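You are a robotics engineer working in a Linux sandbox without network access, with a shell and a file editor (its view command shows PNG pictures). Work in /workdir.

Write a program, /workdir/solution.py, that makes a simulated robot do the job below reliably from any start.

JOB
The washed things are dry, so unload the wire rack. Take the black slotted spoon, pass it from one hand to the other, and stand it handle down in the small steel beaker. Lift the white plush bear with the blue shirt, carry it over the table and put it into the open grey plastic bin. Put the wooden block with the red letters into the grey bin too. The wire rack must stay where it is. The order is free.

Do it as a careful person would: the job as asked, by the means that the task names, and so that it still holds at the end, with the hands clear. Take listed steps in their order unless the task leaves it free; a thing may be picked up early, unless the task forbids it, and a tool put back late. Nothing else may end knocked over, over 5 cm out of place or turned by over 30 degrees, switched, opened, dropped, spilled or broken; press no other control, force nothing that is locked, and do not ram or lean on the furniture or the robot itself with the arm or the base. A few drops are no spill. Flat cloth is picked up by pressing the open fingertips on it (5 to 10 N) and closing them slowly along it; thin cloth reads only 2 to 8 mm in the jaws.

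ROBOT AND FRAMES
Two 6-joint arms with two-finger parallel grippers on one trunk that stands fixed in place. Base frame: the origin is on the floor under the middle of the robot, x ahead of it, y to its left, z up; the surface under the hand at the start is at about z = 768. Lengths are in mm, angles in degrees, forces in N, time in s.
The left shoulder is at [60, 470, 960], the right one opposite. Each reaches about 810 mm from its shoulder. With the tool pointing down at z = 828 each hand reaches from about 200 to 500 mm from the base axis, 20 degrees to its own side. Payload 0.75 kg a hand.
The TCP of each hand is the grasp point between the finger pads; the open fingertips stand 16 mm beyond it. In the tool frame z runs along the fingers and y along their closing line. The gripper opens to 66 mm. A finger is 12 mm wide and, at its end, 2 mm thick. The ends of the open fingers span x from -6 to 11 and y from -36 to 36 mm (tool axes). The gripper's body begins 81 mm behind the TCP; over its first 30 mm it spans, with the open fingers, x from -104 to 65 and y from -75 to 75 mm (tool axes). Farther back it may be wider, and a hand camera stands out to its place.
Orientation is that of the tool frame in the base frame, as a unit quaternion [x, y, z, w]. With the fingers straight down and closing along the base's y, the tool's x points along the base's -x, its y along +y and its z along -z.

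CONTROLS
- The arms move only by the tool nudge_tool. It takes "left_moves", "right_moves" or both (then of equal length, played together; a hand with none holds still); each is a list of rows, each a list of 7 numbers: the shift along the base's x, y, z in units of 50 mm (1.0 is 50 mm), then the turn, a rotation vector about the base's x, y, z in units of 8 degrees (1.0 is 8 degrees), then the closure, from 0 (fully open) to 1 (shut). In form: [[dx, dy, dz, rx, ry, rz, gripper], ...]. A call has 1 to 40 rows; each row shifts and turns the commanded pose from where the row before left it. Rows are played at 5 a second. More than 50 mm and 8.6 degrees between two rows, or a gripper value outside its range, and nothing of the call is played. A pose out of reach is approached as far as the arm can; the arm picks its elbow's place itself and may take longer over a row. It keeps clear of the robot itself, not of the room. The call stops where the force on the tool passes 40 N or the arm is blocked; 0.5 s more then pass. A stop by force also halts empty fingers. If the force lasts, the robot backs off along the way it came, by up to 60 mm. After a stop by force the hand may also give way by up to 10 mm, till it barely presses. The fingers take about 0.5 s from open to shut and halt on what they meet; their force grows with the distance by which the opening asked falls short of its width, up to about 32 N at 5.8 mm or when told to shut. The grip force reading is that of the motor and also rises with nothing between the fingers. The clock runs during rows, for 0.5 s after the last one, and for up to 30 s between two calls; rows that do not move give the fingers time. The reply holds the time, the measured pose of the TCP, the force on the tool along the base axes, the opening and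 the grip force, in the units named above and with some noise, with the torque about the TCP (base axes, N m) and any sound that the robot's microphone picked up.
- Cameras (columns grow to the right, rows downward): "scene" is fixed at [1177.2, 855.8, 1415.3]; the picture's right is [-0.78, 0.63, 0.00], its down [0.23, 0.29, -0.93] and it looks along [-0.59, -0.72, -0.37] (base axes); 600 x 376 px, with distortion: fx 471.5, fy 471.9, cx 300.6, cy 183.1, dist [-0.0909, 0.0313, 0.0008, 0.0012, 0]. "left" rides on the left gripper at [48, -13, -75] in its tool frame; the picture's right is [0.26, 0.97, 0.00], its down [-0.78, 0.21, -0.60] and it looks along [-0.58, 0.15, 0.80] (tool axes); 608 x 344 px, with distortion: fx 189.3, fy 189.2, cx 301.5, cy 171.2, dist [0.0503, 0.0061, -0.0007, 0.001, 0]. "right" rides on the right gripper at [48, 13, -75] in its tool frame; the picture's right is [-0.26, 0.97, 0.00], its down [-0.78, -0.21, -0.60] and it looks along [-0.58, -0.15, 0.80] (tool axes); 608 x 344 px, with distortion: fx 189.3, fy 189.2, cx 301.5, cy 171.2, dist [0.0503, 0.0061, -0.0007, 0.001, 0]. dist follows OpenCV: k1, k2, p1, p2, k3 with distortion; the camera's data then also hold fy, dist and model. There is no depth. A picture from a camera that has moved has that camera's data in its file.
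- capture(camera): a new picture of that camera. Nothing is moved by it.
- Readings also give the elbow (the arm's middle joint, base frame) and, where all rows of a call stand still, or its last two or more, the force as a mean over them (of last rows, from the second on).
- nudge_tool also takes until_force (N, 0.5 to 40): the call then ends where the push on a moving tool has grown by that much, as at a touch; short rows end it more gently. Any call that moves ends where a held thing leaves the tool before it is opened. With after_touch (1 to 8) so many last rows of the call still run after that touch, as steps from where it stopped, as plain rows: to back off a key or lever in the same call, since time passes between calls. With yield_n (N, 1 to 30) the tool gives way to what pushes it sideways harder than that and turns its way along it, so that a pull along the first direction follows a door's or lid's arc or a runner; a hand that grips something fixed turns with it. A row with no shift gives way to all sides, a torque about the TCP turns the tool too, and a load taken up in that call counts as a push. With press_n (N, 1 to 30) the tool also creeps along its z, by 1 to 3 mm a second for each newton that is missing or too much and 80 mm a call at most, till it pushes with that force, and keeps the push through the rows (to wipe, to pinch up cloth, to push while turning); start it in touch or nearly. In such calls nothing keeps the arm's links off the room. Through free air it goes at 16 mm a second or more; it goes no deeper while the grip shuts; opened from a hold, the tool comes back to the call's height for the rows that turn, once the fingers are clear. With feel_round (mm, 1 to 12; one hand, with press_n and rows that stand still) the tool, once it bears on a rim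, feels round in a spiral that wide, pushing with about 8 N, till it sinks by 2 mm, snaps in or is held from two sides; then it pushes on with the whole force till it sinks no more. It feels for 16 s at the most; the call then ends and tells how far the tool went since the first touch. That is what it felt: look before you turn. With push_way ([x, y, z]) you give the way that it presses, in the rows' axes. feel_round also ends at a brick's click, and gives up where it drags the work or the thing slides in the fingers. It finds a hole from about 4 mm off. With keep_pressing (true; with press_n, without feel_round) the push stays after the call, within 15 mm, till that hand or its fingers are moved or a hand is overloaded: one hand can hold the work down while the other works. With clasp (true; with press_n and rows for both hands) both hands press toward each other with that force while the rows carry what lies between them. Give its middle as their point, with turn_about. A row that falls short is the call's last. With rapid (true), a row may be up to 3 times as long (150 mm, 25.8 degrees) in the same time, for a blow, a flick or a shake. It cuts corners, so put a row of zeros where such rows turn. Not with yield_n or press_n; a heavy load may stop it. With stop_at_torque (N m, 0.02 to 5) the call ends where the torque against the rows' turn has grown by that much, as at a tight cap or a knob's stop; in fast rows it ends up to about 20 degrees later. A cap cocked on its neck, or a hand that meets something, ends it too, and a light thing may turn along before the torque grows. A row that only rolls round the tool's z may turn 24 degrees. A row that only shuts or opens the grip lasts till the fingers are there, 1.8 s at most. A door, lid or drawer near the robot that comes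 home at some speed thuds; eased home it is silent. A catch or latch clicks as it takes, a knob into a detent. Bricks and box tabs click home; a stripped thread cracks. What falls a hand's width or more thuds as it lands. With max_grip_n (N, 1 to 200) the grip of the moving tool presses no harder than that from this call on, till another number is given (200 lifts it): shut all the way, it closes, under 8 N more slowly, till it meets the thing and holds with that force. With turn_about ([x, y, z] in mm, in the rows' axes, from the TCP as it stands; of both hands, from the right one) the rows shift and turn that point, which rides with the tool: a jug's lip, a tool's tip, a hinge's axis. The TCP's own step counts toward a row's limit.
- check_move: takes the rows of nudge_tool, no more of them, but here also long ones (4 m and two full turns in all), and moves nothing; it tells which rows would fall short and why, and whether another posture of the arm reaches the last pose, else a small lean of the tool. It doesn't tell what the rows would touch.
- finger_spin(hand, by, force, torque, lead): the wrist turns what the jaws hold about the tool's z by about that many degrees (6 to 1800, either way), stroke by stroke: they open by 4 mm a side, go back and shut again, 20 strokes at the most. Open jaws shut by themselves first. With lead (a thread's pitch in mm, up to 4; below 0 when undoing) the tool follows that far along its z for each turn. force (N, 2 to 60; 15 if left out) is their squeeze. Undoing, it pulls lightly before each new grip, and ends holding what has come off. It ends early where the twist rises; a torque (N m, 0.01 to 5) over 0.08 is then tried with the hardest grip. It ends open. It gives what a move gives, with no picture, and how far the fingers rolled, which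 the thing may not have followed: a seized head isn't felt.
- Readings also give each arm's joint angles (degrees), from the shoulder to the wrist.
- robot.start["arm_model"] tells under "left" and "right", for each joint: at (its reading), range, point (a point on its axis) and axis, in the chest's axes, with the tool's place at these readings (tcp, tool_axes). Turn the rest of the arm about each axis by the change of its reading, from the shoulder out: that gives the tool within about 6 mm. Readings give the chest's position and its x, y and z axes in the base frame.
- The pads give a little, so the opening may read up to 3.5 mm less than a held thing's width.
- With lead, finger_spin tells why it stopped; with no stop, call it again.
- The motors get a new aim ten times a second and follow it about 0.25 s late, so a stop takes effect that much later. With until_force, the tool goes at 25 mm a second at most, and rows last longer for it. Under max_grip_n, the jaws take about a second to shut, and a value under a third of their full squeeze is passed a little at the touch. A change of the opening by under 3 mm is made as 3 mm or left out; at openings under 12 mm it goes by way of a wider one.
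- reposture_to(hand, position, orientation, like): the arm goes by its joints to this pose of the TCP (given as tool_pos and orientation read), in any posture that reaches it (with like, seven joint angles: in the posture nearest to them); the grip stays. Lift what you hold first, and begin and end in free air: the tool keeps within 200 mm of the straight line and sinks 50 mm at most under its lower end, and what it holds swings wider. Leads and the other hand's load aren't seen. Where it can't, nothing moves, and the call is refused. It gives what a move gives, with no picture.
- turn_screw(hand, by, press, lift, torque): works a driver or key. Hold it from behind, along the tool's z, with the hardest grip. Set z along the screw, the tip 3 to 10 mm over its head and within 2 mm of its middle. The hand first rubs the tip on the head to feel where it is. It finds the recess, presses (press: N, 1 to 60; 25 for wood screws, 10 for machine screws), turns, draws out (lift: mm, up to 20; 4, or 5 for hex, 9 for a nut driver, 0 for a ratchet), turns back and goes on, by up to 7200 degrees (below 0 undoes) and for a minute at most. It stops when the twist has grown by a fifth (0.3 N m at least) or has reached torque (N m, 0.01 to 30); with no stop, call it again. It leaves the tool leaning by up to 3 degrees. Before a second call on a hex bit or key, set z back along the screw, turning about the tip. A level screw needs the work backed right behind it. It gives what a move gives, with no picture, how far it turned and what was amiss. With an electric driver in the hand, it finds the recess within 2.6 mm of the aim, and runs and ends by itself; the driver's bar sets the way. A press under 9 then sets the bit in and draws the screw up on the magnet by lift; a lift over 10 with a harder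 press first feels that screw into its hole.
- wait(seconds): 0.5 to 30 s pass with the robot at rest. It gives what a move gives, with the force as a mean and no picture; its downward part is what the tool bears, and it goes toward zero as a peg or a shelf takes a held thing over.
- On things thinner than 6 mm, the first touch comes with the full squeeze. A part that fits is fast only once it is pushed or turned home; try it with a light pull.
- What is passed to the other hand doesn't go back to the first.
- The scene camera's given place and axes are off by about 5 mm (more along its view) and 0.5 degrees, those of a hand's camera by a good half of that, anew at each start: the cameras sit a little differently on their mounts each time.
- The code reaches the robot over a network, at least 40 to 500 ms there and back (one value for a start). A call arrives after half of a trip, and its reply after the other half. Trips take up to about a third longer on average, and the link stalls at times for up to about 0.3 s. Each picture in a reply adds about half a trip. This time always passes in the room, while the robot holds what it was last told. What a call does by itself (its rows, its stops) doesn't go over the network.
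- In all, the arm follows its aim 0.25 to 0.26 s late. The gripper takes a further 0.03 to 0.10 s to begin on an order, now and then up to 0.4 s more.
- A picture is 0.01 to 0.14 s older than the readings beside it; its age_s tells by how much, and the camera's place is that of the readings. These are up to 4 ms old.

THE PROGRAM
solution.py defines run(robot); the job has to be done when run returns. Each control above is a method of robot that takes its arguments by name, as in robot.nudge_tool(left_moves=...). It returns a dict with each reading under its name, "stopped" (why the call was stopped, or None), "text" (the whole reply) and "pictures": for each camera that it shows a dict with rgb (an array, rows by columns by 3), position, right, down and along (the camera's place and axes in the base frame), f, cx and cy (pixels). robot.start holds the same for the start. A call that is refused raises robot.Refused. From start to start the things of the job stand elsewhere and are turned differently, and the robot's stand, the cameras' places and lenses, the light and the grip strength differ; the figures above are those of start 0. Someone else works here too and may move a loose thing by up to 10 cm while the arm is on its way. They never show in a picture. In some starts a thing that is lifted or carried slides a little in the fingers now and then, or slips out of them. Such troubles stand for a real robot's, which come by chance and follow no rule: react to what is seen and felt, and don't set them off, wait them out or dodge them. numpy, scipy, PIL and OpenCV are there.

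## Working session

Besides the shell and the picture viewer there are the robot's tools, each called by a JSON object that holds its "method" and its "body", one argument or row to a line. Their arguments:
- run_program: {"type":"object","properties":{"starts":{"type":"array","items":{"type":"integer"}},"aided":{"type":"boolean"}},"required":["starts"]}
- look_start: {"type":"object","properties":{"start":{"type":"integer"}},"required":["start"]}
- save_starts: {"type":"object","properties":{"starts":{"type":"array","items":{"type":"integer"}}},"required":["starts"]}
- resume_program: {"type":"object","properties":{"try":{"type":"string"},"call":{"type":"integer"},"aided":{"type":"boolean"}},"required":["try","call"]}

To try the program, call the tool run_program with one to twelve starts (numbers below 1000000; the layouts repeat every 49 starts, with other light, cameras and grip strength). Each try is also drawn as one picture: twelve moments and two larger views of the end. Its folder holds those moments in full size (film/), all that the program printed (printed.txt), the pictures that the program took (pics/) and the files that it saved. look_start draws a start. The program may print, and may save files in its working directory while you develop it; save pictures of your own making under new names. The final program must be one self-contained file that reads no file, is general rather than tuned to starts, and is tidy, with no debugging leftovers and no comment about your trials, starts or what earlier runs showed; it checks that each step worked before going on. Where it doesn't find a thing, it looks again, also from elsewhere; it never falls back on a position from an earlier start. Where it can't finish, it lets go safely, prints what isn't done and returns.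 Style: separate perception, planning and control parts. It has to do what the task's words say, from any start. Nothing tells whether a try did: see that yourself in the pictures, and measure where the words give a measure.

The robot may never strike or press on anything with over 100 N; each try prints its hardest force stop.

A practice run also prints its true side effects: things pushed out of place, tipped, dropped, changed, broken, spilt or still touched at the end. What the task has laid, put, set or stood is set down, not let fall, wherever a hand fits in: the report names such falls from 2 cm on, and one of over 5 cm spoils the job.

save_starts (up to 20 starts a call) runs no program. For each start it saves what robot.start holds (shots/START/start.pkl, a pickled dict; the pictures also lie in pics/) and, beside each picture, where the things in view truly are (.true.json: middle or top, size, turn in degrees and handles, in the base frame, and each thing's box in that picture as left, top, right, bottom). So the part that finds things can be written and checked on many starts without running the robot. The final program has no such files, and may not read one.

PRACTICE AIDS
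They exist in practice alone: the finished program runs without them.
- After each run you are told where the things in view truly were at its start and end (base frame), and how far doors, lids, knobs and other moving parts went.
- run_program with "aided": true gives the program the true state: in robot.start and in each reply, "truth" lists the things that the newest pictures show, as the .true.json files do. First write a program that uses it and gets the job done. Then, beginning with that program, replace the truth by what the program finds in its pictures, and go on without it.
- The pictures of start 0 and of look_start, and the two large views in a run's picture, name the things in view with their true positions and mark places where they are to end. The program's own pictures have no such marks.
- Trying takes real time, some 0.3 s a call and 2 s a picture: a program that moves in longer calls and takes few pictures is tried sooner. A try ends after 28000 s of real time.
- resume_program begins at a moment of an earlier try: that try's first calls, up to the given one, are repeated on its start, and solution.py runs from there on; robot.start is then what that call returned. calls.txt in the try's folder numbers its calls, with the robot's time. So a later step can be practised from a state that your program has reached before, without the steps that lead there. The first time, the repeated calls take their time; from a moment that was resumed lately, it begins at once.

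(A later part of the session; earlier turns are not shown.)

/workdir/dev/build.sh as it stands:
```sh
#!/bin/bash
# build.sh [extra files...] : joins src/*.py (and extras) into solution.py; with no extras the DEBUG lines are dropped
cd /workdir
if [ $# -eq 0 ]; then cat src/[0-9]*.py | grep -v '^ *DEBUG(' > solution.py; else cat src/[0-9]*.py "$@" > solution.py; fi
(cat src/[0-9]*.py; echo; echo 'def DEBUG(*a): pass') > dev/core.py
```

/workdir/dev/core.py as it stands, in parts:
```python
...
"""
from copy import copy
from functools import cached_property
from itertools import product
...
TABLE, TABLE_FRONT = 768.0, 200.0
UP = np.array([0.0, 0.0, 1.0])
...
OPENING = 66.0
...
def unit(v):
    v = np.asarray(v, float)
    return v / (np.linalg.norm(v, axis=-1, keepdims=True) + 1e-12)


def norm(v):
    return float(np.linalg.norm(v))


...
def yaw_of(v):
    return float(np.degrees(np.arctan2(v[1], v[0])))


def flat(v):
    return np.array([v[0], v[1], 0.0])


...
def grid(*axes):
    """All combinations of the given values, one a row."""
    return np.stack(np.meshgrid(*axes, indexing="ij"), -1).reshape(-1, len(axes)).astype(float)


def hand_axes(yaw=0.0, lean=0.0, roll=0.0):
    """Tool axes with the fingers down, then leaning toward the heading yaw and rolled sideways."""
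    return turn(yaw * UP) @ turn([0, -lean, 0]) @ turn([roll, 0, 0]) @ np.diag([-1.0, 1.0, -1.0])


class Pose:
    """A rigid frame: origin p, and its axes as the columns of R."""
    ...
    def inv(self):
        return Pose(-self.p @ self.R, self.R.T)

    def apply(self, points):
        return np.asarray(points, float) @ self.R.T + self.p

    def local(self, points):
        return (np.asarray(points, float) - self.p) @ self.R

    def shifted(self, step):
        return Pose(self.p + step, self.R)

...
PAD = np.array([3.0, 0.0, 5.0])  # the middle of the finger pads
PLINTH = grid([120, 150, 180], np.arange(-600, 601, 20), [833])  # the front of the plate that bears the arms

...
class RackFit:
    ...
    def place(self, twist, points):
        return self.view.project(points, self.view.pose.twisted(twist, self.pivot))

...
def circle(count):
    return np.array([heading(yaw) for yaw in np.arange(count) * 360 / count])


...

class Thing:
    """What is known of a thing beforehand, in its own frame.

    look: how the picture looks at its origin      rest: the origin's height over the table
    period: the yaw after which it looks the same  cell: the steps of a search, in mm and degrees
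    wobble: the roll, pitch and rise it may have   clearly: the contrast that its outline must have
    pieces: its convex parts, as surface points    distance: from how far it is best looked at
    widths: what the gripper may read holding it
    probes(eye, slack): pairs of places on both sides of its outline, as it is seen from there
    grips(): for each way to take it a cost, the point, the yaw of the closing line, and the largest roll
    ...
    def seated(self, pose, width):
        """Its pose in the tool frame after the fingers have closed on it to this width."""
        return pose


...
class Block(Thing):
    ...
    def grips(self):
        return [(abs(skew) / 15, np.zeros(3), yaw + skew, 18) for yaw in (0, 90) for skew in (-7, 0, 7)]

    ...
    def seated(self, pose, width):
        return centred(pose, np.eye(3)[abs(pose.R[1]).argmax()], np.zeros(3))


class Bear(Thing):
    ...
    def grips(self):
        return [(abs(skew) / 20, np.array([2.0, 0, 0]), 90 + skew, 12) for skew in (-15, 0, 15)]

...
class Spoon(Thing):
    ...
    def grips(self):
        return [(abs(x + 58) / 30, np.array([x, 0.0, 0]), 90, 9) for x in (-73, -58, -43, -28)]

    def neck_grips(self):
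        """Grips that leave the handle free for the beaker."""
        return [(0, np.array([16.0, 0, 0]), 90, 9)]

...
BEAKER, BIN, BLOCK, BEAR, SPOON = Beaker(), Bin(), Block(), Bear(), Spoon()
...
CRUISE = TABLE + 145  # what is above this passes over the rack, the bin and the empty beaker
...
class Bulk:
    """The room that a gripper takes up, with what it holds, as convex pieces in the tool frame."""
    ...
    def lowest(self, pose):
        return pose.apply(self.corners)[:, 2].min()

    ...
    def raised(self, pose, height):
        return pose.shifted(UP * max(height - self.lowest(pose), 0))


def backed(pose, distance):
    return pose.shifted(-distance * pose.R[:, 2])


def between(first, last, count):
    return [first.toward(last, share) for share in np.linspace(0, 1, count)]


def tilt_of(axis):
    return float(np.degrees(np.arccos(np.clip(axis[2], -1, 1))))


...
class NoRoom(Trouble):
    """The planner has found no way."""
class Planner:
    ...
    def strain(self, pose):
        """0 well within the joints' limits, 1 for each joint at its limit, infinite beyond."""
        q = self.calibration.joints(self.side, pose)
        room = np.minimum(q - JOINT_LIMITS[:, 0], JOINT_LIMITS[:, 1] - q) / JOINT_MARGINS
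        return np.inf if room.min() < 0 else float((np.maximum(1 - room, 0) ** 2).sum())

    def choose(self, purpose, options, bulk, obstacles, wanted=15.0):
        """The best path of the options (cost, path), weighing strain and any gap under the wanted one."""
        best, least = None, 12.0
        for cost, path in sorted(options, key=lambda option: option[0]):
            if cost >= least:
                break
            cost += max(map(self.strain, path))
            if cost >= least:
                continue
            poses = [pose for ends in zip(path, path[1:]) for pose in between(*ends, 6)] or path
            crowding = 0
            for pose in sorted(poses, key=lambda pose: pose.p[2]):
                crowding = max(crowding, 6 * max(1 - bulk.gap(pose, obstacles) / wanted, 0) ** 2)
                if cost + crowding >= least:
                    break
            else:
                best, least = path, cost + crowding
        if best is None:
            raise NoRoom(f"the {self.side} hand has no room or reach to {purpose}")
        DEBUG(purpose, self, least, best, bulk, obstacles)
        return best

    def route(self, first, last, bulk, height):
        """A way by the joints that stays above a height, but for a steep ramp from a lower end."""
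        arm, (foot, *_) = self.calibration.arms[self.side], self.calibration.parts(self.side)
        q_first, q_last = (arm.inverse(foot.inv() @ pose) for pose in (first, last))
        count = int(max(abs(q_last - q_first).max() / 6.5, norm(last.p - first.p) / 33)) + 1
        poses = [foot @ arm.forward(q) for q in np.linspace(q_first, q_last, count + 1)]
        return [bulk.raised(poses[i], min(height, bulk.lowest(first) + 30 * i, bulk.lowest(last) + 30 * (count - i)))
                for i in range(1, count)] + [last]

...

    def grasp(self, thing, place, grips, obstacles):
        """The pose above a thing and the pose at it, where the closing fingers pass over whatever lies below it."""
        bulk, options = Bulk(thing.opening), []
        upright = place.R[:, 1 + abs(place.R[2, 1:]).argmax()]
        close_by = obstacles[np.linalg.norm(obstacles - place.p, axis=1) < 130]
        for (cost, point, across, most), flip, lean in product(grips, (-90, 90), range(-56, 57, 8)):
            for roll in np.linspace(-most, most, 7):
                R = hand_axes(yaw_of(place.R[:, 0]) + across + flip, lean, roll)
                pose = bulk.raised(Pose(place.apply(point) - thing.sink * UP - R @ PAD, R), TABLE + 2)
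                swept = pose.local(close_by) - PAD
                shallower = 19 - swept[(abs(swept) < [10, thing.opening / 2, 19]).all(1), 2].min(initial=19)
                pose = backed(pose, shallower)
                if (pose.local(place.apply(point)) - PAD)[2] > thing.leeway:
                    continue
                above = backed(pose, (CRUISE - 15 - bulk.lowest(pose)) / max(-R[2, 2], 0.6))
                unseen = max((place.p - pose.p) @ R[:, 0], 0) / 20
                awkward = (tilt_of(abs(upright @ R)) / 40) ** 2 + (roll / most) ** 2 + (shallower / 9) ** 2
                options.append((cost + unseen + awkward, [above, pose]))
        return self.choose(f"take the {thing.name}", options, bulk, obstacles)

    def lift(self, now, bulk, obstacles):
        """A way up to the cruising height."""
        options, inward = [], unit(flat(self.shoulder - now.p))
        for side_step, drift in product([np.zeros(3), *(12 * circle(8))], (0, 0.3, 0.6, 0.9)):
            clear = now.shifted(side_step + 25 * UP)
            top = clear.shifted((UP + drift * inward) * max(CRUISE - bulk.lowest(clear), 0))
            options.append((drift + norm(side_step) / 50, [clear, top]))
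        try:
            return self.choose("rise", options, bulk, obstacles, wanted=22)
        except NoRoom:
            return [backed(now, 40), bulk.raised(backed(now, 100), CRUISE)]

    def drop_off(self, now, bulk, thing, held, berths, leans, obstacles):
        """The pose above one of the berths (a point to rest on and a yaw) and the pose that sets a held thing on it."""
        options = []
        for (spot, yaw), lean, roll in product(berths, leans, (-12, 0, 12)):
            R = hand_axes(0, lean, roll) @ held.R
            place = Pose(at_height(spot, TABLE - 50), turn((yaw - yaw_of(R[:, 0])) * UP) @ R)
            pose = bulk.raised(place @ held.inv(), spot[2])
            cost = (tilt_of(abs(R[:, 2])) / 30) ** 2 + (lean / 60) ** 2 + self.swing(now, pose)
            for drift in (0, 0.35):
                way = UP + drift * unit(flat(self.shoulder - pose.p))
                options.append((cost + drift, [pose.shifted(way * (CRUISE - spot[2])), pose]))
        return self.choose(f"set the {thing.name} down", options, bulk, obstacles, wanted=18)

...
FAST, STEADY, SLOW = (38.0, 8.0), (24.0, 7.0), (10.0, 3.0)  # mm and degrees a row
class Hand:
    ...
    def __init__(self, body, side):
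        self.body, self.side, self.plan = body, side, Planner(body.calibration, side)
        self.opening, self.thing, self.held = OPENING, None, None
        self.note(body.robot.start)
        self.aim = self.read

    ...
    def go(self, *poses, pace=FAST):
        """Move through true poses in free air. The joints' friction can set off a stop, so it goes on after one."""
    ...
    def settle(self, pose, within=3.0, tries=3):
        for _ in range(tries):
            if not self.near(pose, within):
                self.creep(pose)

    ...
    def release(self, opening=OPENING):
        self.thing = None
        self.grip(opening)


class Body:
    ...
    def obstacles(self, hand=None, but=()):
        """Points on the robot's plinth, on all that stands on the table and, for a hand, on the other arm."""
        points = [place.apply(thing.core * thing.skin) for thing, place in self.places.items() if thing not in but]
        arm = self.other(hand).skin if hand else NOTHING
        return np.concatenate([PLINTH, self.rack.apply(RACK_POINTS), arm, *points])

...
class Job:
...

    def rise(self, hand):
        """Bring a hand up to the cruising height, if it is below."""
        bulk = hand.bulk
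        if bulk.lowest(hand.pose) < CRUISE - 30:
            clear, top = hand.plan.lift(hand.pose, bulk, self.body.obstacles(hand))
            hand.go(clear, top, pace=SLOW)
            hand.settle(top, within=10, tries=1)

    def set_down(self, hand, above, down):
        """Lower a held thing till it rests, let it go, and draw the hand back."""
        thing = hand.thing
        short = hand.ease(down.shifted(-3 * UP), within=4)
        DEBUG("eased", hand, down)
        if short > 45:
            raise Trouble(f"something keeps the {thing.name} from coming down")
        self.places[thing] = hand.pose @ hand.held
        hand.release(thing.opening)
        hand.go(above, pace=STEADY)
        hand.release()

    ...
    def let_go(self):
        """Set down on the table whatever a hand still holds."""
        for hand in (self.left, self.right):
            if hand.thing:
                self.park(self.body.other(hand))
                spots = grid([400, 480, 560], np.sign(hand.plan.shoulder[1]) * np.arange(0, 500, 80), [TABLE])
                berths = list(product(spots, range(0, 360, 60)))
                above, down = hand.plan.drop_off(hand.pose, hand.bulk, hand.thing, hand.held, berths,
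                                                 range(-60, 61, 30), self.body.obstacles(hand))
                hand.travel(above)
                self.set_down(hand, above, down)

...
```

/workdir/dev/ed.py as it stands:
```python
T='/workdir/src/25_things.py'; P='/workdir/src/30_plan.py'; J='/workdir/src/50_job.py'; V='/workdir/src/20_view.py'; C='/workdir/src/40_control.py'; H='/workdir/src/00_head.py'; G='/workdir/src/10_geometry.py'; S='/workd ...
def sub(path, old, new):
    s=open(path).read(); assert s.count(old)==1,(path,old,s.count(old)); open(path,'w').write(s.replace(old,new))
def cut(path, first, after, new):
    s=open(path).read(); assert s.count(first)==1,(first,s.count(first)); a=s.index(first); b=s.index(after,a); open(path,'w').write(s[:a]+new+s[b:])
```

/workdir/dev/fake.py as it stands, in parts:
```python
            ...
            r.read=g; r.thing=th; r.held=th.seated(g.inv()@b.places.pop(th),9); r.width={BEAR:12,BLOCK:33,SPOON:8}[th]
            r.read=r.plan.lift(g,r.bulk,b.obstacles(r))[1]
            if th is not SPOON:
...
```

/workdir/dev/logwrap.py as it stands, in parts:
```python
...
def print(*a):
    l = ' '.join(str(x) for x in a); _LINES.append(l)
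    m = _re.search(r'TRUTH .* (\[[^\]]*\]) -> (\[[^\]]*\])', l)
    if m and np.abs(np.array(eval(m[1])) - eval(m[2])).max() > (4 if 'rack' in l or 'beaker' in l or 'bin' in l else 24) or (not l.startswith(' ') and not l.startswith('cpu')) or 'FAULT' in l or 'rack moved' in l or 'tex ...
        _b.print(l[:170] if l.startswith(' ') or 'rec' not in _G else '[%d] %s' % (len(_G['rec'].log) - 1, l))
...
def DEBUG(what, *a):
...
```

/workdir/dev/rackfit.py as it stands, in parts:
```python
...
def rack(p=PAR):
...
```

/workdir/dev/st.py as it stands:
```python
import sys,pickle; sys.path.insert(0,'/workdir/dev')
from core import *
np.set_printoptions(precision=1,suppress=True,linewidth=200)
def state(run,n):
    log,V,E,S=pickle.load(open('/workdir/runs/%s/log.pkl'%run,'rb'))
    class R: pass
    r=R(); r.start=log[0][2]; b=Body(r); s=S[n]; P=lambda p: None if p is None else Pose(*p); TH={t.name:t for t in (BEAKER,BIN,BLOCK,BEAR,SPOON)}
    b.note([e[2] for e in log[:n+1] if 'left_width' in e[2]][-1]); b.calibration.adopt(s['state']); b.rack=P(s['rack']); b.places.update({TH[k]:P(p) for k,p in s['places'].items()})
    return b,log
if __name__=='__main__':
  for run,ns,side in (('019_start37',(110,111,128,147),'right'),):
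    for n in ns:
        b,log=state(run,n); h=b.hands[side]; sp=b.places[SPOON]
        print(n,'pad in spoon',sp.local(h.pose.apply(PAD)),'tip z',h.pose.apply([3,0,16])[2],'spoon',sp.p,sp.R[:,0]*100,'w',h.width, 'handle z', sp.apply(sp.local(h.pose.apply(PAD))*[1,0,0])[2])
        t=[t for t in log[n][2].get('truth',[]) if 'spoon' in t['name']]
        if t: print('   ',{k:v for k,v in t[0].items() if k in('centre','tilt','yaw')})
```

```bash
cd /workdir && python - <<'EOF'
import sys; sys.path.insert(0,'dev')
from ed import *
sub(H,'''from copy import copy
''','''from collections import namedtuple
from copy import copy
''')
sub(S,'''np.arange(-600, 601, 20), [833])  # the front of the plate that bears the arms''','''np.arange(-600, 601, 20), [848])  # just over the plate that bears the arms''')
sub(T,'''class Thing:
''','''# A way to take a thing: the point between the pads, the yaw toward which the hand may lean, and its largest roll.
Grip = namedtuple("Grip", "cost point yaw roll leans", defaults=[range(-56, 57, 8)])


class Thing:
''')
sub(T,'''[(abs(skew) / 15, np.zeros(3), yaw + skew, 18) for yaw in (0, 90) for skew in (-7, 0, 7)]''',
 '''[Grip(abs(skew) / 15, (0, 0, 0), yaw + skew, 18) for yaw in range(0, 360, 90) for skew in (-7, 0, 7)]''')
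sub(T,'''[(abs(skew) / 20, np.array([2.0, 0, 0]), 90 + skew, 12) for skew in (-15, 0, 15)]''',
 '''[Grip(abs(skew) / 20, (2, 0, 0), yaw + skew, 12) for yaw in (0, 180) for skew in (-15, 0, 15)]''')
sub(T,'''[(abs(x + 58) / 30, np.array([x, 0.0, 0]), 90, 9) for x in (-73, -58, -43, -28)]''',
 '''[Grip(abs(x + 58) / 30, (x, 0, 0), yaw, 9) for yaw in (0, 180) for x in (-73, -58, -43, -28)]''')
sub(T,'''        """Grips that leave the handle free for the beaker."""
        return [(0, np.array([16.0, 0, 0]), 90, 9)]''','''        """Grips from the head's side, which leave the handle free for the beaker."""
        return [Grip(0, (16, 0, 0), 180, 9, range(32, 57, 8)), Grip(0, (16, 0, 0), 0, 9, range(-56, -31, 8))]''')
cut(P,'''    def choose(self''','''    def route(''','''    def choose(self, purpose, options, bulk, obstacles, wanted=15.0, checks=6):
        """The best path of the options (cost, path), weighing strain and any gap under the wanted one."""
        best, least = None, 10.0
        for cost, path in sorted(options, key=lambda option: option[0]):
            if cost >= least:
                break
            cost += max(map(self.strain, path))
            if cost >= least:
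                continue
            poses = [pose for ends in zip(path, path[1:]) for pose in between(*ends, checks)] or path
            crowding = 0
            for pose in sorted(poses, key=lambda pose: pose.p[2]):
                gap = bulk.gap(pose, obstacles)
                crowding = max(crowding, 6 * max(1 - gap / wanted, 0) ** 2 if gap > 0 else np.inf)
                if cost + crowding >= least:
                    break
            else:
                best, least = path, cost + crowding
        if best is None:
            raise NoRoom(f"the {self.side} hand has no room or reach to {purpose}")
        DEBUG(purpose, self, least, best, bulk, obstacles)
        return best

''')
cut(P,'''    def grasp(self''','''    def drop_off(''','''    def grasp(self, thing, place, grips, obstacles):
        """The pose above a thing and the pose at it, where the fingers close on nothing else."""
        bulk, options = Bulk(thing.opening), []
        upright = place.R[:, 1 + abs(place.R[2, 1:]).argmax()]
        close_by = obstacles[np.linalg.norm(obstacles - place.p, axis=1) < 170]
        for grip in grips:
            point = place.apply(grip.point)
            for lean, roll in product(grip.leans, np.linspace(-grip.roll, grip.roll, 7)):
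                R = hand_axes(yaw_of(place.R[:, 0]) + grip.yaw, lean, roll)
                pose = bulk.raised(Pose(point - thing.sink * UP - R @ PAD, R), TABLE + 2)
                x, y, z = (pose.local(close_by) - PAD).T
                caught = (abs(x) < 10 + 0.3 * np.maximum(-z, 0)) & (abs(y) < thing.opening / 2) & (z > -70)
                shallower = 19 - z[caught].min(initial=19)
                pose = backed(pose, shallower)
                if (pose.local(point) - PAD)[2] < thing.leeway:
                    above = backed(pose, (CRUISE - 15 - bulk.lowest(pose)) / max(-R[2, 2], 0.6))
                    unseen = max((place.p - pose.p) @ R[:, 0], 0) / 20
                    awkward = norm([tilt_of(abs(upright @ R)) / 40, roll / grip.roll, shallower / 9]) ** 2
                    options.append((grip.cost + unseen + awkward, [above, pose]))
        return self.choose(f"take the {thing.name}", options, bulk, obstacles)

    def lift(self, now, bulk, along, obstacles):
        """A way up to the cruising height; a thing that sticks through the rack is first drawn out along its length."""
        options, inward = [], unit(flat(self.shoulder - now.p))
        for side_step, draw, drift in product([np.zeros(3), *(12 * circle(8))], range(-150, 151, 50), (0, 0.3, 0.6, 0.9)):
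            clear = now.shifted(side_step + 25 * UP)
            free = clear.shifted(draw * unit(flat(along)))
            top = free.shifted((UP + drift * inward) * max(CRUISE - bulk.lowest(free), 0))
            options.append((drift + norm(side_step) / 50 + abs(draw) ** 0.5 / 3, [clear, free, top]))
        return self.choose("rise", options, bulk, obstacles, wanted=22, checks=24)

''')
cut(J,'''    def rise(self''','''    def set_down(''','''    def rise(self, hand):
        """Bring a hand up to the cruising height, if it is below. What would catch on the rack is let go."""
        bulk, now = hand.bulk, hand.pose
        if bulk.lowest(now) > CRUISE - 30:
            return
        try:
            path = hand.plan.lift(now, bulk, (now @ hand.held).R[:, 0], self.body.obstacles(hand))
        except NoRoom:
            if hand.thing is SPOON and bulk.lowest(now) < TABLE + 20:
                self.places[SPOON] = now @ hand.held
                hand.release(SPOON.opening)
                raise
            path = [backed(now, 40), bulk.raised(backed(now, 100), CRUISE)]
        hand.go(*path, pace=SLOW)
        hand.settle(path[-1], within=10, tries=1)

''')
sub(C,'''self.opening, self.thing, self.held = OPENING, None, None''','''self.opening, self.thing, self.held = OPENING, None, Pose()''')
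sub(J,'''                spots = grid([400, 480, 560], np.sign(hand.plan.shoulder[1]) * np.arange(0, 500, 80), [TABLE])
                berths = list(product(spots, range(0, 360, 60)))
''','''                shoulder = hand.plan.shoulder
                spots = grid([400, 480, 560], np.sign(shoulder[1]) * np.arange(0, 500, 80), [TABLE])
                berths = [(spot, yaw_of(shoulder - spot) + yaw) for spot in spots for yaw in (-50, -25, 0, 25, 50)]
''')
EOF
sed -i 's/r.read=r.plan.lift(g,r.bulk,b.obstacles(r))\[1\]/r.read=r.plan.lift(g,r.bulk,(g@r.held).R[:,0],b.obstacles(r))[-1]/' dev/fake.py
dev/build.sh dev/logwrap.py; timeout 560 python dev/fake.py "range(0,49,6)" 2>&1 | cut -c1-420
```

```text
0 [ 567. -461.] out 0.0 0.0 | look 1.4/40/15@500 | take 0.6/13/16 tip20 [ 2. -0. -3.] | rise 0.1/20/16 | set 0.2/17/16 | look 1.4/40/55@574 | take 1.4/11/27 tip2 [0. 0. 2.] | rise 0.4/21/27 | set 2.0/11/8 | take 1.1/14/9 tip9 [-59.   0.   3.] | rise 3.2/7/9 | take 0.1/40/69 | flip1 [400.  10. 966.] | reach 0.3/40/17 | look 1.2/40/45 | cam-mouth [ -56. -320.  232.] | route gap 40 2.0s
6 [ 495. -443.] out 0.0 0.0 | look 1.4/40/15@500 | take 0.6/13/16 tip20 [ 2.  0. -3.] | rise 0.1/20/16 | set 0.2/20/8 | look 1.1/40/55@463 | take 0.9/13/14 tip2 [0. 0. 3.] | rise 0.4/20/14 | set 1.3/11/0 | take 1.0/14/9 tip9 [-59.   0.   3.] | rise 3.6/8/9 | take 0.1/40/69 | flip1 [400.  10. 966.] | reach 0.3/40/19 | look 1.1/40/45 | cam-mouth [ -57. -320.  232.] | route gap 40 2.0s
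12 [ 354. -395.] out 0.0 0.0 | look 1.4/40/15@500 | take 0.6/13/16 tip20 [ 2.  0. -3.] | rise 0.1/20/16 | set 0.3/20/8 | look 1.5/40/45@463 | take 0.9/13/14 tip2 [0. 0. 3.] | rise 0.4/20/14 | set 1.5/11/0 | take 1.0/14/9 tip9 [-59.   0.   3.] | rise 3.6/8/9 | take 0.1/40/69 | flip1 [400.  10. 966.] | reach 0.3/40/18 | look 1.2/40/45 | cam-mouth [-162. -282.  232.] | route gap 40 2.1s
18 [ 335. -489.] out 0.0 0.0 | look 1.4/40/15@500 | take 0.6/13/16 tip20 [ 2.  0. -3.] | rise 0.1/20/16 | set 0.4/20/8 | look 1.4/40/55@463 | take 0.9/13/14 tip2 [0. 0. 3.] | rise 0.4/20/14 | set 1.2/11/0 | take 1.0/14/9 tip9 [-59.   0.   3.] | rise 3.6/8/9 | take 0.1/40/69 | flip1 [400.  10. 966.] | reach 0.3/40/19 | look 0.8/30/30 | cam-mouth [-104. -179.  251.] | route gap 38 1.9s
24 [ 518. -463.] out 0.0 0.0 | look 1.4/40/15@500 | take 0.6/13/16 tip20 [ 2.  0. -3.] | rise 0.1/20/16 | set 0.4/20/8 | look 1.2/40/55@574 | take 0.9/13/14 tip2 [0. 0. 3.] | rise 0.4/20/14 | set 1.3/10/8 | take 1.0/14/9 tip9 [-59.   0.   3.] | rise 3.6/8/9 | take 0.1/40/69 | flip1 [400.  10. 966.] | reach 0.4/40/18 | look 1.0/40/45 | cam-mouth [ -57. -320.  232.] | route gap 40 2.0s
30 [ 560. -600.] out 0.0 0.0 | look 1.3/40/15@500 | take 0.6/13/16 tip20 [ 2. -0. -3.] | rise 0.1/20/16 | set 0.4/20/8 | look 2.0/40/55@703 | take 1.0/13/14 tip2 [0. 0. 3.] | rise 0.5/20/14 | set 1.3/10/8 | take 1.0/14/9 tip9 [-59.   0.   3.] | rise 3.2/7/9 | take 0.1/40/69 | flip1 [400.  10. 966.] | reach 0.6/40/19 | look 1.0/40/45 | cam-mouth [ -56. -320.  232.] | route gap 40 1.8s
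36 [ 560. -600.] out 0.0 0.0 | look 1.4/40/15@500 | take 0.6/13/16 tip20 [ 2.  0. -3.] | rise 0.1/20/16 | set 0.3/17/16 | look 2.0/40/55@703 | take 0.9/13/14 tip2 [0. 0. 3.] | rise 0.4/20/14 | set 2.0/13/0 | take 1.0/14/9 tip9 [-59.   0.   3.] | rise 3.6/8/9 | take 0.1/40/69 | flip1 [400.  10. 966.] | reach 0.3/40/15 | look 1.4/40/45 | cam-mouth [-201. -349.  283.] | route gap 40 2.0s
42 [ 426. -421.] out 0.0 0.0 | look 1.6/40/15@500 | take 0.6/13/16 tip20 [ 2.  0. -3.] | rise 0.1/20/16 | set 0.2/20/8 | look 0.9/40/55@463 | take 1.5/11/27 tip2 [0. 0. 2.] | rise 0.6/21/27 | set 2.1/9/8 | take 1.1/15/10 tip8 [-59.   1.   2.] | rise 4.2/6/10 | take 0.1/40/69 | flip1 [400.  10. 966.] | reach 0.3/40/15 | look 1.2/40/45 | cam-mouth [ -57. -320.  232.] | route gap 40 2.3s
48 [ 409. -443.] out 0.0 0.0 | look 1.6/40/15@500 | take 0.6/13/16 tip20 [ 2.  0. -3.] | rise 0.1/20/16 | set 0.4/20/8 | look 1.0/40/55@463 | take 1.5/11/27 tip2 [0. 0. 2.] | rise 0.5/21/27 | set 2.1/9/8 | take 1.1/15/10 tip8 [-59.   1.   2.] | rise 4.2/6/10 | take 0.1/40/69 | flip1 [400.  10. 966.] | reach 0.3/40/17 | look 1.0/40/45 | cam-mouth [ -57. -320.  232.] | route gap 40 2.2s
```

```bash
cd /workdir && cat > dev/t_lift.py <<'EOF'
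import sys,pickle,glob,time; sys.path.insert(0,'/workdir/dev')
from st import *
import core,re
out=[]
def dbg(what,pl,cost,path,bulk,ob): out.append((cost,min(bulk.gap(p,ob) for p in between(path[1],path[2],24)),path))
core.DEBUG=dbg
for d in sorted(glob.glob('/workdir/runs/0*')):
    run=d.split('/')[-1]
    if int(run[:3]) not in (15,16,17,20) and int(run[:3])<22: continue
    try: txt=open(d+'/debug.txt').read()
    except OSError: txt=open(d+'/printed.txt').read()
    ns=re.findall(r'\[(\d+) \d+s\] took right',txt)
    if not ns: continue
    try: b,log=state(run,int(ns[-1]))
    except Exception as e: print(run,e); continue
    h=b.hands['right']; h.thing=SPOON; h.held=SPOON.seated(h.pose.inv()@b.places.pop(SPOON),h.width); t=time.time()
    try: h.plan.lift(h.pose,h.bulk,(h.pose@h.held).R[:,0],b.obstacles(h))
    except NoRoom: print(run,'NOROOM'); continue
    c,g,path=out[-1]; print(run,'cost %.1f gap %.1f'%(c,g),*[p.p-h.pose.p for p in path],'%.1fs'%(time.time()-t))
EOF
python dev/t_lift.py
```

```text
015_start10 cost 3.6 gap 5.6 [  0. -12.  25.] [  0. -12.  25.] [  0.  -12.  159.8] 0.3s
015_start11 cost 2.9 gap 7.3 [  0. -12.  25.] [  0. -12.  25.] [  0.  -12.  157.7] 0.2s
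015_start12 cost 4.1 gap 4.4 [ 8.5 -8.5 25. ] [ 8.5 -8.5 25. ] [  8.5  -8.5 160. ] 0.4s
015_start13 cost 3.5 gap 5.9 [  0. -12.  25.] [  0. -12.  25.] [  0.  -12.  160.3] 0.2s
015_start6 cost 4.0 gap 4.5 [ 8.5 -8.5 25. ] [ 8.5 -8.5 25. ] [  8.5  -8.5 156.1] 0.4s
015_start8 cost 3.8 gap 5.0 [ 8.5 -8.5 25. ] [ 8.5 -8.5 25. ] [  8.5  -8.5 162.1] 0.3s
016_start14 cost 3.5 gap 5.8 [  0. -12.  25.] [  0. -12.  25.] [  0.  -12.  159.8] 0.3s
016_start15 cost 3.6 gap 5.5 [  0. -12.  25.] [  0. -12.  25.] [  0. -12. 161.] 0.3s
016_start16 cost 3.3 gap 6.4 [-8.5 -8.5 25. ] [-8.5 -8.5 25. ] [ -8.5  -8.5 160.7] 0.2s
016_start17 cost 3.7 gap 5.2 [  0. -12.  25.] [  0. -12.  25.] [  0.  -12.  159.6] 0.3s
016_start18 cost 3.6 gap 5.5 [ 8.5 -8.5 25. ] [ 8.5 -8.5 25. ] [  8.5  -8.5 158.6] 0.3s
016_start19 cost 3.4 gap 6.5 [-8.5 -8.5 25. ] [-8.5 -8.5 25. ] [ -8.5  -8.5 162.6] 0.2s
017_start20 cost 4.0 gap 4.6 [ 8.5 -8.5 25. ] [ 8.5 -8.5 25. ] [  8.5  -8.5 162.1] 0.4s
017_start21 cost 5.0 gap 3.2 [ 8.5 -8.5 25. ] [ 8.5 -8.5 25. ] [  8.5  -8.5 161. ] 0.5s
017_start22 cost 3.9 gap 4.7 [  0. -12.  25.] [  0. -12.  25.] [  0.  -12.  158.6] 0.3s
017_start23 cost 3.8 gap 5.2 [-8.5 -8.5 25. ] [-8.5 -8.5 25. ] [ -8.5  -8.5 160.6] 0.3s
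017_start24 cost 3.8 gap 5.1 [ 8.5 -8.5 25. ] [ 8.5 -8.5 25. ] [  8.5  -8.5 160.3] 0.3s
017_start25 cost 3.8 gap 5.1 [ 8.5 -8.5 25. ] [ 8.5 -8.5 25. ] [  8.5  -8.5 158.2] 0.3s
017_start26 cost 3.7 gap 5.5 [  0. -12.  25.] [  0. -12.  25.] [  0.  -12.  161.1] 0.3s
017_start27 cost 4.1 gap 4.4 [ 8.5 -8.5 25. ] [ 8.5 -8.5 25. ] [  8.5  -8.5 161.1] 0.4s
017_start28 cost 3.4 gap 6.2 [  0. -12.  25.] [  0. -12.  25.] [  0.  -12.  159.9] 0.2s
017_start29 cost 3.2 gap 6.6 [-8.5 -8.5 25. ] [-8.5 -8.5 25. ] [ -8.5  -8.5 159.7] 0.2s
017_start30 cost 3.2 gap 6.5 [  0. -12.  25.] [  0. -12.  25.] [  0.  -12.  158.9] 0.2s
017_start31 cost 4.3 gap 4.4 [ 8.5 -8.5 25. ] [ 8.5 -8.5 25. ] [  8.5  -8.5 164.5] 0.4s
020_start1001 cost 4.3 gap 4.3 [ 8.5 -8.5 25. ] [ 8.5 -8.5 25. ] [  8.5  -8.5 156.6] 0.4s
020_start1002 cost 3.9 gap 4.8 [ 8.5 -8.5 25. ] [ 8.5 -8.5 25. ] [  8.5  -8.5 164.7] 0.3s
020_start1003 cost 4.4 gap 4.4 [ 8.5 -8.5 25. ] [ 8.5 -8.5 25. ] [  8.5  -8.5 162.1] 0.4s
020_start1004 cost 3.2 gap 6.5 [  0. -12.  25.] [  0. -12.  25.] [  0.  -12.  163.5] 0.2s
020_start1005 cost 4.3 gap 3.9 [ 8.5 -8.5 25. ] [ 8.5 -8.5 25. ] [  8.5  -8.5 159. ] 0.4s
020_start1006 cost 3.4 gap 6.0 [ 8.5 -8.5 25. ] [ 8.5 -8.5 25. ] [  8.5  -8.5 164. ] 0.3s
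020_start43 cost 3.2 gap 6.9 [  0. -12.  25.] [  0. -12.  25.] [  0.  -12.  159.7] 0.2s
020_start44 cost 4.4 gap 3.9 [  0. -12.  25.] [  0. -12.  25.] [  0.  -12.  160.4] 0.4s
020_start45 cost 3.8 gap 5.1 [ 8.5 -8.5 25. ] [ 8.5 -8.5 25. ] [  8.5  -8.5 163.1] 0.3s
020_start46 cost 4.0 gap 4.6 [ 8.5 -8.5 25. ] [ 8.5 -8.5 25. ] [  8.5  -8.5 164.2] 0.4s
020_start47 cost 2.9 gap 7.4 [  0. -12.  25.] [  0. -12.  25.] [  0.  -12.  159.1] 0.2s
020_start48 cost 4.0 gap 5.1 [  0. -12.  25.] [  0. -12.  25.] [  0.  -12.  167.3] 0.3s
```

```bash
cd /workdir && python - <<'EOF'
import sys; sys.path.insert(0,'dev')
from ed import *
sub(P,'''        for side_step, draw, drift in product([np.zeros(3), *(12 * circle(8))], range(-150, 151, 50), (0, 0.3, 0.6, 0.9)):
''','''        side_steps = [np.zeros(3), *(7 * circle(6)), *(13 * circle(12))]
        for side_step, draw, drift in product(side_steps, range(-150, 151, 50), (0, 0.3, 0.6, 0.9)):
''')
EOF
dev/build.sh dev/logwrap.py; python dev/t_lift.py | awk '{print $3,$5,$NF}' | tr '\n' ';'; cat > /tmp/plan.py <<'EOF'
PLAN = {
 37: [('drop','spoon','right',1.0),('drop','spoon','left',0.0)],
 39: [('drop','spoon','right',0.7),('drop','spoon','left',0.25)],
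 42: [('drop','spoon','left',0.0)],
 49: [('drop','spoon','right',0.0),('drop','spoon','left',0.6)],
 50: [('drop','spoon','right',0.5),('drop','spoon','left',1.0)],
 51: [('low','spoon','right',40),('drop','spoon','left',0.4)],
}
EOF
dev/build.sh dev/logwrap.py dev/faults.py /tmp/plan.py && python -c "import solution"
```

```text
3.6 5.7 0.6s;2.8 7.7 0.3s;3.8 5.2 0.7s;3.5 5.9 0.5s;4.0 4.7 0.8s;3.5 5.9 0.6s;3.4 6.0 0.5s;3.4 6.2 0.5s;3.1 7.8 0.3s;3.7 5.3 0.7s;3.3 6.3 0.5s;3.1 7.1 0.3s;3.8 5.1 0.7s;4.6 3.9 0.9s;3.7 5.3 0.7s;3.6 5.7 0.5s;3.5 5.9 0.5s;3.4 6.0 0.5s;3.6 5.6 0.6s;4.3 4.1 0.8s;3.4 6.2 0.5s;3.1 7.0 0.3s;3.1 6.9 0.4s;3.9 5.2 0.7s;4.6 3.8 0.9s;3.7 5.5 0.7s;3.8 5.6 0.6s;3.3 6.4 0.5s;4.3 3.9 0.8s;3.3 6.4 0.5s;3.1 7.1 0.3s;4.0 4.9 0.7s;3.4 6.0 0.5s;4.0 4.4 0.8s;2.8 7.8 0.3s;3.9 5.1 0.6s;
```

{"method": "run_program", "body": {
  "starts": [37,39,42,49,50,51],
  "aided": true
}}

```text
start 37: the program ran to its end; ended at 572 s after 156 calls; force stops 0; side effects: none; picture: runs/022_start37/film.png
truly, at the start (base frame, mm): slotted spoon middle [291.0, -96.0, 779.0], turned -84.0 degrees; steel beaker top [397.0, 199.0, 771.0], turned 158.0 degrees; plush toy middle [476.0, -174.0, 802.0]; grey toy bin top [345.0, -472.0, 772.0], turned 88.0 degrees; letter block middle [482.0, -35.0, 785.0], turned -90.0 degrees; steel beaker middle [397.0, 199.0, 818.0], turned 158.0 degrees; wire rack middle [422.0, -115.0, 823.0], turned -91.0 degrees; grey toy bin middle [345.0, -472.0, 805.0], turned 88.0 degrees
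truly, at the end (base frame, mm): slotted spoon middle [422.0, 23.0, 781.0], turned 160.0 degrees; steel beaker top [397.0, 199.0, 771.0], turned 158.0 degrees; plush toy middle [345.0, -461.0, 802.0]; letter block middle [335.0, -559.0, 789.0], turned 176.0 degrees; steel beaker middle [397.0, 199.0, 818.0], turned 158.0 degrees; wire rack middle [421.0, -118.0, 823.0], turned -92.0 degrees; grey toy bin middle [345.0, -472.0, 805.0], turned 88.0 degrees; network plug A middle [761.0, 293.0, 774.0], turned 110.0 degrees
    FAULT plan 37 [('drop', 'spoon', 'right', 1.0), ('drop', 'spoon', 'left', 0.0)]
    FAULT drop spoon right [430.8 -39.2 910.5]
[83] Trouble: the spoon has slipped out of the right hand
    FAULT drop spoon left [428.3  80.9 964.7]
[118] Trouble: the spoon has slipped out of the left hand
[132] Trouble: the left hand has no room or reach to take the spoon
[144] Trouble: the left hand has no room or reach to take the spoon
[156] Trouble: the left hand has no room or reach to take the spoon
[156] Not done: spoon into the beaker

start 39: the program ran to its end; ended at 630 s after 160 calls; force stops 0; side effects: slotted spoon was dropped, not set down; picture: runs/022_start39/film.png
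truly, at the start (base frame, mm): slotted spoon middle [291.0, -146.0, 779.0], turned -84.0 degrees; steel beaker top [401.0, 151.0, 771.0], turned -92.0 degrees; plush toy middle [476.0, -224.0, 802.0]; grey toy bin top [423.0, -536.0, 772.0], turned -144.0 degrees; letter block middle [482.0, -85.0, 785.0], turned -90.0 degrees; steel beaker middle [401.0, 151.0, 818.0], turned -92.0 degrees; wire rack middle [422.0, -165.0, 823.0], turned -91.0 degrees; grey toy bin middle [423.0, -536.0, 805.0], turned -144.0 degrees
truly, at the end (base frame, mm): slotted spoon middle [357.0, -88.0, 777.0], turned 0.0 degrees; steel beaker top [401.0, 151.0, 771.0], turned -92.0 degrees; plush toy middle [416.0, -511.0, 802.0]; grey toy bin top [422.0, -536.0, 772.0], turned -145.0 degrees; letter block middle [350.0, -594.0, 789.0], turned 118.0 degrees; steel beaker middle [401.0, 151.0, 818.0], turned -92.0 degrees; grey toy bin middle [422.0, -536.0, 805.0], turned -145.0 degrees; wire rack middle [422.0, -165.0, 823.0], turned -91.0 degrees
truly, parts that move: latch of network plug A turns from 0 (shut) to 4 (open) degrees: -0 at the start, -0 to -0 on the way, -0 at the end
    FAULT plan 39 [('drop', 'spoon', 'right', 0.7), ('drop', 'spoon', 'left', 0.25)]
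    FAULT drop spoon right [404.7 -61.3 933.1]
[86] Trouble: the spoon has slipped out of the right hand
    FAULT drop spoon left [387.7  73.9 988.7]
    [121] text: heard: thud
[122] Trouble: the spoon has slipped out of the left hand
[136] Trouble: the left hand has no room or reach to take the spoon
[148] Trouble: the left hand has no room or reach to take the spoon
[160] Trouble: the left hand has no room or reach to take the spoon
[160] Not done: spoon into the beaker

start 42: the program ran to its end; ended at 505 s after 151 calls; force stops 0; side effects: none; picture: runs/022_start42/film.png
truly, at the start (base frame, mm): slotted spoon middle [291.0, -46.0, 779.0], turned -84.0 degrees; steel beaker top [420.0, 232.0, 771.0], turned -178.0 degrees; plush toy middle [476.0, -124.0, 802.0]; grey toy bin top [426.0, -421.0, 772.0], turned -123.0 degrees; letter block middle [482.0, 15.0, 785.0], turned -90.0 degrees; steel beaker middle [420.0, 232.0, 818.0], turned -178.0 degrees; wire rack middle [422.0, -65.0, 823.0], turned -91.0 degrees; grey toy bin middle [426.0, -421.0, 805.0], turned -123.0 degrees
truly, at the end (base frame, mm): slotted spoon middle [313.0, 60.0, 780.0], turned 60.0 degrees; steel beaker top [420.0, 232.0, 771.0], turned -178.0 degrees; plush toy middle [439.0, -415.0, 801.0]; wire rack middle [422.0, -65.0, 823.0], turned -91.0 degrees; steel beaker middle [420.0, 232.0, 818.0], turned -178.0 degrees; grey toy bin middle [426.0, -421.0, 805.0], turned -123.0 degrees
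    FAULT plan 42 [('drop', 'spoon', 'left', 0.0)]
    FAULT drop spoon left [413.7  85.4 990.9]
[101] Trouble: the spoon has slipped out of the left hand
[115] Trouble: the left hand has no room or reach to take the spoon
[127] Trouble: the left hand has no room or reach to take the spoon
[139] Trouble: the left hand has no room or reach to take the spoon
[151] Trouble: the left hand has no room or reach to take the spoon
[151] Not done: spoon into the beaker

start 49: the program ran to its end; ended at 468 s after 179 calls; force stops 0; side effects: slotted spoon was dropped, not set down; picture: runs/022_start49/film.png
truly, at the start (base frame, mm): slotted spoon middle [341.0, -96.0, 779.0], turned -84.0 degrees; steel beaker top [426.0, 205.0, 771.0], turned 82.0 degrees; plush toy middle [526.0, -174.0, 802.0]; grey toy bin top [567.0, -461.0, 772.0], turned -147.0 degrees; letter block middle [532.0, -35.0, 785.0], turned -90.0 degrees; wire rack middle [472.0, -115.0, 823.0], turned -91.0 degrees; steel beaker middle [426.0, 205.0, 818.0], turned 82.0 degrees
truly, at the end (base frame, mm): slotted spoon middle [354.0, 51.0, 777.0], turned 170.0 degrees; steel beaker top [426.0, 205.0, 771.0], turned 82.0 degrees; plush toy middle [564.0, -454.0, 801.0]; letter block middle [487.0, -510.0, 789.0], turned 120.0 degrees; steel beaker middle [426.0, 205.0, 818.0], turned 82.0 degrees; wire rack middle [472.0, -115.0, 823.0], turned -91.0 degrees; grey toy bin middle [563.0, -463.0, 805.0], turned -148.0 degrees
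    FAULT plan 49 [('drop', 'spoon', 'right', 0.0), ('drop', 'spoon', 'left', 0.6)]
    [57] text: heard: thud
[57] Trouble: the block has slipped out of the right hand
    FAULT drop spoon right [410.5 -92.2 953.6]
    [103] text: heard: thud
[104] Trouble: the spoon has slipped out of the right hand
[111] Trouble: the right hand has no room or reach to take the spoon
    FAULT drop spoon left [ 415.8  125.  1067. ]
[153] Trouble: the spoon has slipped out of the left hand
[167] Trouble: the left hand has no room or reach to take the spoon
[179] Trouble: the left hand has no room or reach to take the spoon
[179] Not done: spoon into the beaker

start 50: the program ran to its end; ended at 511 s after 196 calls; force stops 0; side effects: none; picture: runs/022_start50/film.png
truly, at the start (base frame, mm): slotted spoon middle [291.0, -96.0, 779.0], turned -84.0 degrees; steel beaker top [497.0, 245.0, 771.0], turned -177.0 degrees; plush toy middle [476.0, -174.0, 802.0]; grey toy bin top [426.0, -551.0, 772.0], turned 142.0 degrees; letter block middle [482.0, -35.0, 785.0], turned -90.0 degrees; wire rack middle [422.0, -115.0, 823.0], turned -91.0 degrees; steel beaker middle [497.0, 245.0, 818.0], turned -177.0 degrees
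truly, at the end (base frame, mm): slotted spoon middle [515.0, 241.0, 874.0], turned 148.0 degrees; steel beaker top [497.0, 245.0, 771.0], turned -177.0 degrees; plush toy middle [426.0, -565.0, 801.0]; letter block middle [363.0, -487.0, 789.0], turned -128.0 degrees; steel beaker middle [497.0, 245.0, 818.0], turned -177.0 degrees; wire rack middle [422.0, -115.0, 823.0], turned -91.0 degrees; latch of network plug A middle [760.0, 292.0, 782.0], turned to -0.0 degrees (shut 0.0, open 4.0); network plug A middle [761.0, 293.0, 774.0], turned 110.0 degrees
truly, parts that move: latch of network plug A turns from 0 (shut) to 4 (open) degrees: -0 at the start, -0 to -0 on the way, -0 at the end
    FAULT plan 50 [('drop', 'spoon', 'right', 0.5), ('drop', 'spoon', 'left', 1.0)]
    FAULT drop spoon right [351.5 -44.2 929.1]
    [82] text: heard: thud
[83] Trouble: the spoon has slipped out of the right hand
[90] Trouble: the right hand has no room or reach to take the spoon
    FAULT drop spoon left [ 444.2  305.5 1088.3]
    [124] text: heard: thud
[125] Trouble: the spoon has slipped out of the left hand
[196] All done.

start 51: the program ran to its end; ended at 467 s after 156 calls; force stops 0; side effects: slotted spoon was dropped, not set down; picture: runs/022_start51/film.png
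truly, at the start (base frame, mm): slotted spoon middle [291.0, -96.0, 779.0], turned -84.0 degrees; steel beaker top [394.0, 123.0, 771.0], turned 20.0 degrees; plush toy middle [476.0, -174.0, 802.0]; grey toy bin top [337.0, -565.0, 772.0], turned 101.0 degrees; letter block middle [482.0, -35.0, 785.0], turned -90.0 degrees; steel beaker middle [394.0, 123.0, 818.0], turned 20.0 degrees; wire rack middle [422.0, -115.0, 823.0], turned -91.0 degrees; grey toy bin middle [337.0, -565.0, 805.0], turned 101.0 degrees
truly, at the end (base frame, mm): slotted spoon middle [243.0, 30.0, 770.0], turned 70.0 degrees; steel beaker top [394.0, 123.0, 771.0], turned 20.0 degrees; plush toy middle [351.0, -575.0, 802.0]; steel beaker middle [394.0, 123.0, 818.0], turned 20.0 degrees; grey toy bin middle [337.0, -565.0, 805.0], turned 101.0 degrees; wire rack middle [422.0, -115.0, 823.0], turned -91.0 degrees
    FAULT plan 51 [('low', 'spoon', 'right', 40), ('drop', 'spoon', 'left', 0.4)]
    FAULT drop spoon right [ 340.3 -103.   814.4]
[81] Trouble: the spoon has slipped out of the right hand
    FAULT drop spoon left [ 375.    83.9 1036.5]
[118] Trouble: the spoon has slipped out of the left hand
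[132] Trouble: the left hand has no room or reach to take the spoon
[144] Trouble: the left hand has no room or reach to take the spoon
[156] Trouble: the left hand has no room or reach to take the spoon
[156] Not done: spoon into the beaker
```

```bash
cd /workdir && grep -B8 -A12 "block has slipped" runs/022_start49/debug.txt | cut -c1-170; grep -B6 -A3 "block has slipped" runs/015_start13/printed.txt | cut -c1-190; cat > /tmp/p.py <<'EOF'
import sys,pickle,glob,time; sys.path.insert(0,'/workdir/dev')
from st import *
import core,re
out=[]
def dbg(what,pl,cost,path,bulk,ob): out.append((cost,min(bulk.gap(p,ob) for p in between(path[0],path[-1],12)),path,pl.strain(path[-1]),pl.strain(path[0])))
core.DEBUG=dbg
for run,n in (('022_start37',132),('022_start39',136),('022_start42',115),('022_start49',167),('022_start51',132)):
    b,log=state(run,n); h=b.hands['left']; sp=b.places[SPOON]
    print(run,'in rack',b.rack.local(sp.p),'yaw',round(yaw_of(sp.R[:,0])),'rackyaw',round(yaw_of(b.rack.R[:,0])),'x',sp.R[:,0]*100,'z',sp.R[:,2]*100,sp.p)
    for name,grips in (('more x',[Grip(0,(x,0,0),yaw,9) for yaw in (0,180) for x in range(-88,20,15)]),
                       ('roll 24',[Grip(0,(x,0,0),yaw,24) for yaw in (0,180) for x in range(-88,20,15)]),
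                       ('skew',[Grip(0,(x,0,0),yaw+s,24) for yaw in (0,180) for s in (-30,-15,0,15,30) for x in range(-88,20,15)])):
        t=time.time()
        try: a,g=h.plan.grasp(SPOON,sp,grips,b.obstacles(h,but=[SPOON])); c,gap,_,s1,s0=out[-1]; print('   ',name,'cost %.1f gap %.1f strain %.1f %.1f'%(c,gap,s1,s0),sp.local(g.apply(PAD)),g.R[:,2]*100,'y',sp.R.T@g.R[:,1]*100,'%.1fs'%(time.time()-t))
        except NoRoom: print('   ',name,'no room %.1fs'%(time.time()-t))
EOF
python /tmp/p.py
```

```text
  [48 90s] confirm block c 0.41 s 0.85 v 1.00 fits [549.8 -27.  786. ] err [1.2 0.9 1.  1. ]
  [51 94s] confirm block c 0.67 s 0.84 v 1.00 sure [550.1 -26.4 783.9] err [ 1.5  1.5 -1.1  0.5]
  [53 98s] eased right [-0.1  0.   0.2 -0.4 -0.4 -0.2] F [-12.  -11.3   3.3]
    [54] TRUTH letter block [532.0, -35.0, 785.0] -> [533.0, -31.0, 787.0] -89.0 7
  [54 100s] took right width 33.8 [0.5 0.  8.7]
  [56 106s] set the block down right cost 1.7 gap 13 [ -7  48  86  -2  51 -40] z [   0    0 -100]
    [57] stopped: stopped in row 5 (right hand): the held thing left the tool; the commanded pose is now the measured one
    [57] text: heard: thud
Trouble: the block has slipped out of the right hand
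  [60 112s] spot block c 0.30 s 0.90 v 1.00 fits [463.  -49.1 785.8] err [-5.1  3.5 -7.2 34.9]
  [60 112s] second 0.0
  [62 116s] spot block c 0.27 s 0.93 v 1.00 NO [461.5 -49.8 786.6] err [-6.6  2.7 -6.4 -3.8]
  [62 116s] second 0.2690212887912376
  [64 121s] spot block c 0.43 s 0.86 v 1.00 sure [463.5 -50.8 790.2] err [-4.6  1.7 -2.8 -1.1]
  [64 121s] second 0.2768336064859164
  [66 126s] spot block c 0.48 s 0.87 v 1.00 sure [462.1 -51.6 788.7] err [-6.   1.  -4.3 -3.6]
  [66 126s] second 0.3151714416568209
  [66 126s] spot spoon c 0.65 s 0.91 v 1.00 sure [360.4 -85.7 780.1] err [ 1.  -0.2 -1.1 -0.4]
  [66 126s] spot bear c 0.67 s 1.00 v 0.92 sure [ 579.8 -461.6  800.8] err [  3.3 -17.2  -0.2  -6.3]
  [66 126s] take the block right cost 1.5 gap 10 [ 45  30  53   6  61 122] z [ -2  14 -99]
  [69 131s] confirm block c 0.47 s 0.86 v 1.00 sure [462.4 -51.9 788. ] err [-5.7  0.6 -5.  -4. ]
  [50 108s] confirm block c 0.76 s 0.84 v 1.00 sure [479.4 -23.3 783.7] err [ 0.1  0.7 -1.3  0.4]
  [53 112s] confirm block c 0.97 s 0.79 v 1.00 sure [479.9 -22.8 782.5] err [ 0.6  1.3 -2.5  0.8]
  [55 117s] eased right [ 0.1 -0.3 -0.2  0.4  0.7  0. ] F [-11.9 -12.5   5.2]
    [56] TRUTH letter block [482.0, -35.0, 785.0] -> [482.0, -31.0, 787.0] -89.0 6
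  [56 118s] took right width 33.7 [ 0.9  0.  10.7]
    [57] stopped: stopped in row 12 (right hand): the held thing left the tool; the commanded pose is now the measured one
Trouble: the block has slipped out of the right hand
  [62 130s] spot block c 0.37 s 0.82 v 1.00 fits [393.  -31.3 784.7] err [-8.3  1.8 -9.3 16.1]
  [63 130s] hint block c 0.36 s 0.81 v 1.00 fits [391.9 -32.1 783.9] err [ -9.4   1.  -10.1   2.3]
  [65 136s] spot block c 0.54 s 0.80 v 1.00 sure [404.2 -44.4 785.9] err [  2.9 -11.3  -8.1  12. ]
022_start37 in rack [ -3.9 138.4   8. ] yaw 71 rackyaw -1 x [ 31.7  93.7 -14.8] z [-11.7 -11.7 -98.6] [410.5  33.1 776. ]
    more x cost 8.4 gap 6.9 strain 1.0 0.6 [-72.8  -1.7  -6.3] [ 10.4 -18.  -97.8] y [ -0.1  97.4 -22.8] 0.1s
    roll 24 cost 8.1 gap 6.4 strain 0.6 0.2 [-86.4  -1.4  -4. ] [  4.4 -30.3 -95.2] y [  1.8  97.8 -21. ] 0.2s
    skew cost 3.1 gap 8.0 strain 1.0 0.3 [-87.9  -0.1   0.6] [ 28.2 -11.9 -95.2] y [ 54.9 -79.7  25.3] 0.6s
022_start39 in rack [-66.6  73.4  11.7] yaw 90 rackyaw -1 x [ 0.5 99.9  5.4] z [-4.5 -5.4 99.8] [349.3 -80.1 779.7]
    more x no room 0.3s
    roll 24 no room 0.2s
    skew no room 1.1s
022_start42 in rack [-105.8  120.4   16.2] yaw 150 rackyaw -1 x [-86.2  50.5  -3.2] z [ 1.8  9.4 99.5] [318.4  53.6 784.2]
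    more x cost 8.2 gap 7.0 strain 0.2 0.6 [-87.4   1.1   3. ] [ 19.8   6.6 -97.8] y [  1.7 -97.   24.4] 0.4s
    roll 24 cost 7.1 gap 7.0 strain 0.0 0.1 [-87.9   0.3   1.5] [ 36.8  10.4 -92.4] y [  6.7 -93.3  35.3] 0.3s
    skew cost 5.7 gap 7.3 strain 0.1 0.6 [-72.9  -0.2  -2.3] [ 12.1   6.9 -99. ] y [-49.9 -84.3  20. ] 1.7s
022_start49 in rack [-120.6  161.6    5.2] yaw 79 rackyaw -2 x [ 19.3  97.2 -13.2] z [ 10.7 -15.5 -98.2] [372.2  58.7 773.2]
    more x no room 0.2s
    roll 24 no room 0.2s
    skew cost 6.2 gap 3.6 strain 1.3 0.1 [ 15.6   1.4 -10.6] [ 26.7 -78.5 -55.9] y [49.6 86.7  5.1] 0.7s
022_start51 in rack [-176.8  140.9    4.4] yaw 159 rackyaw -1 x [-93.   35.3 -10.6] z [  7.3 -10.6 -99.2] [242.   24.5 772.4]
    more x no room 0.1s
    roll 24 no room 0.1s
    skew no room 0.5s
```

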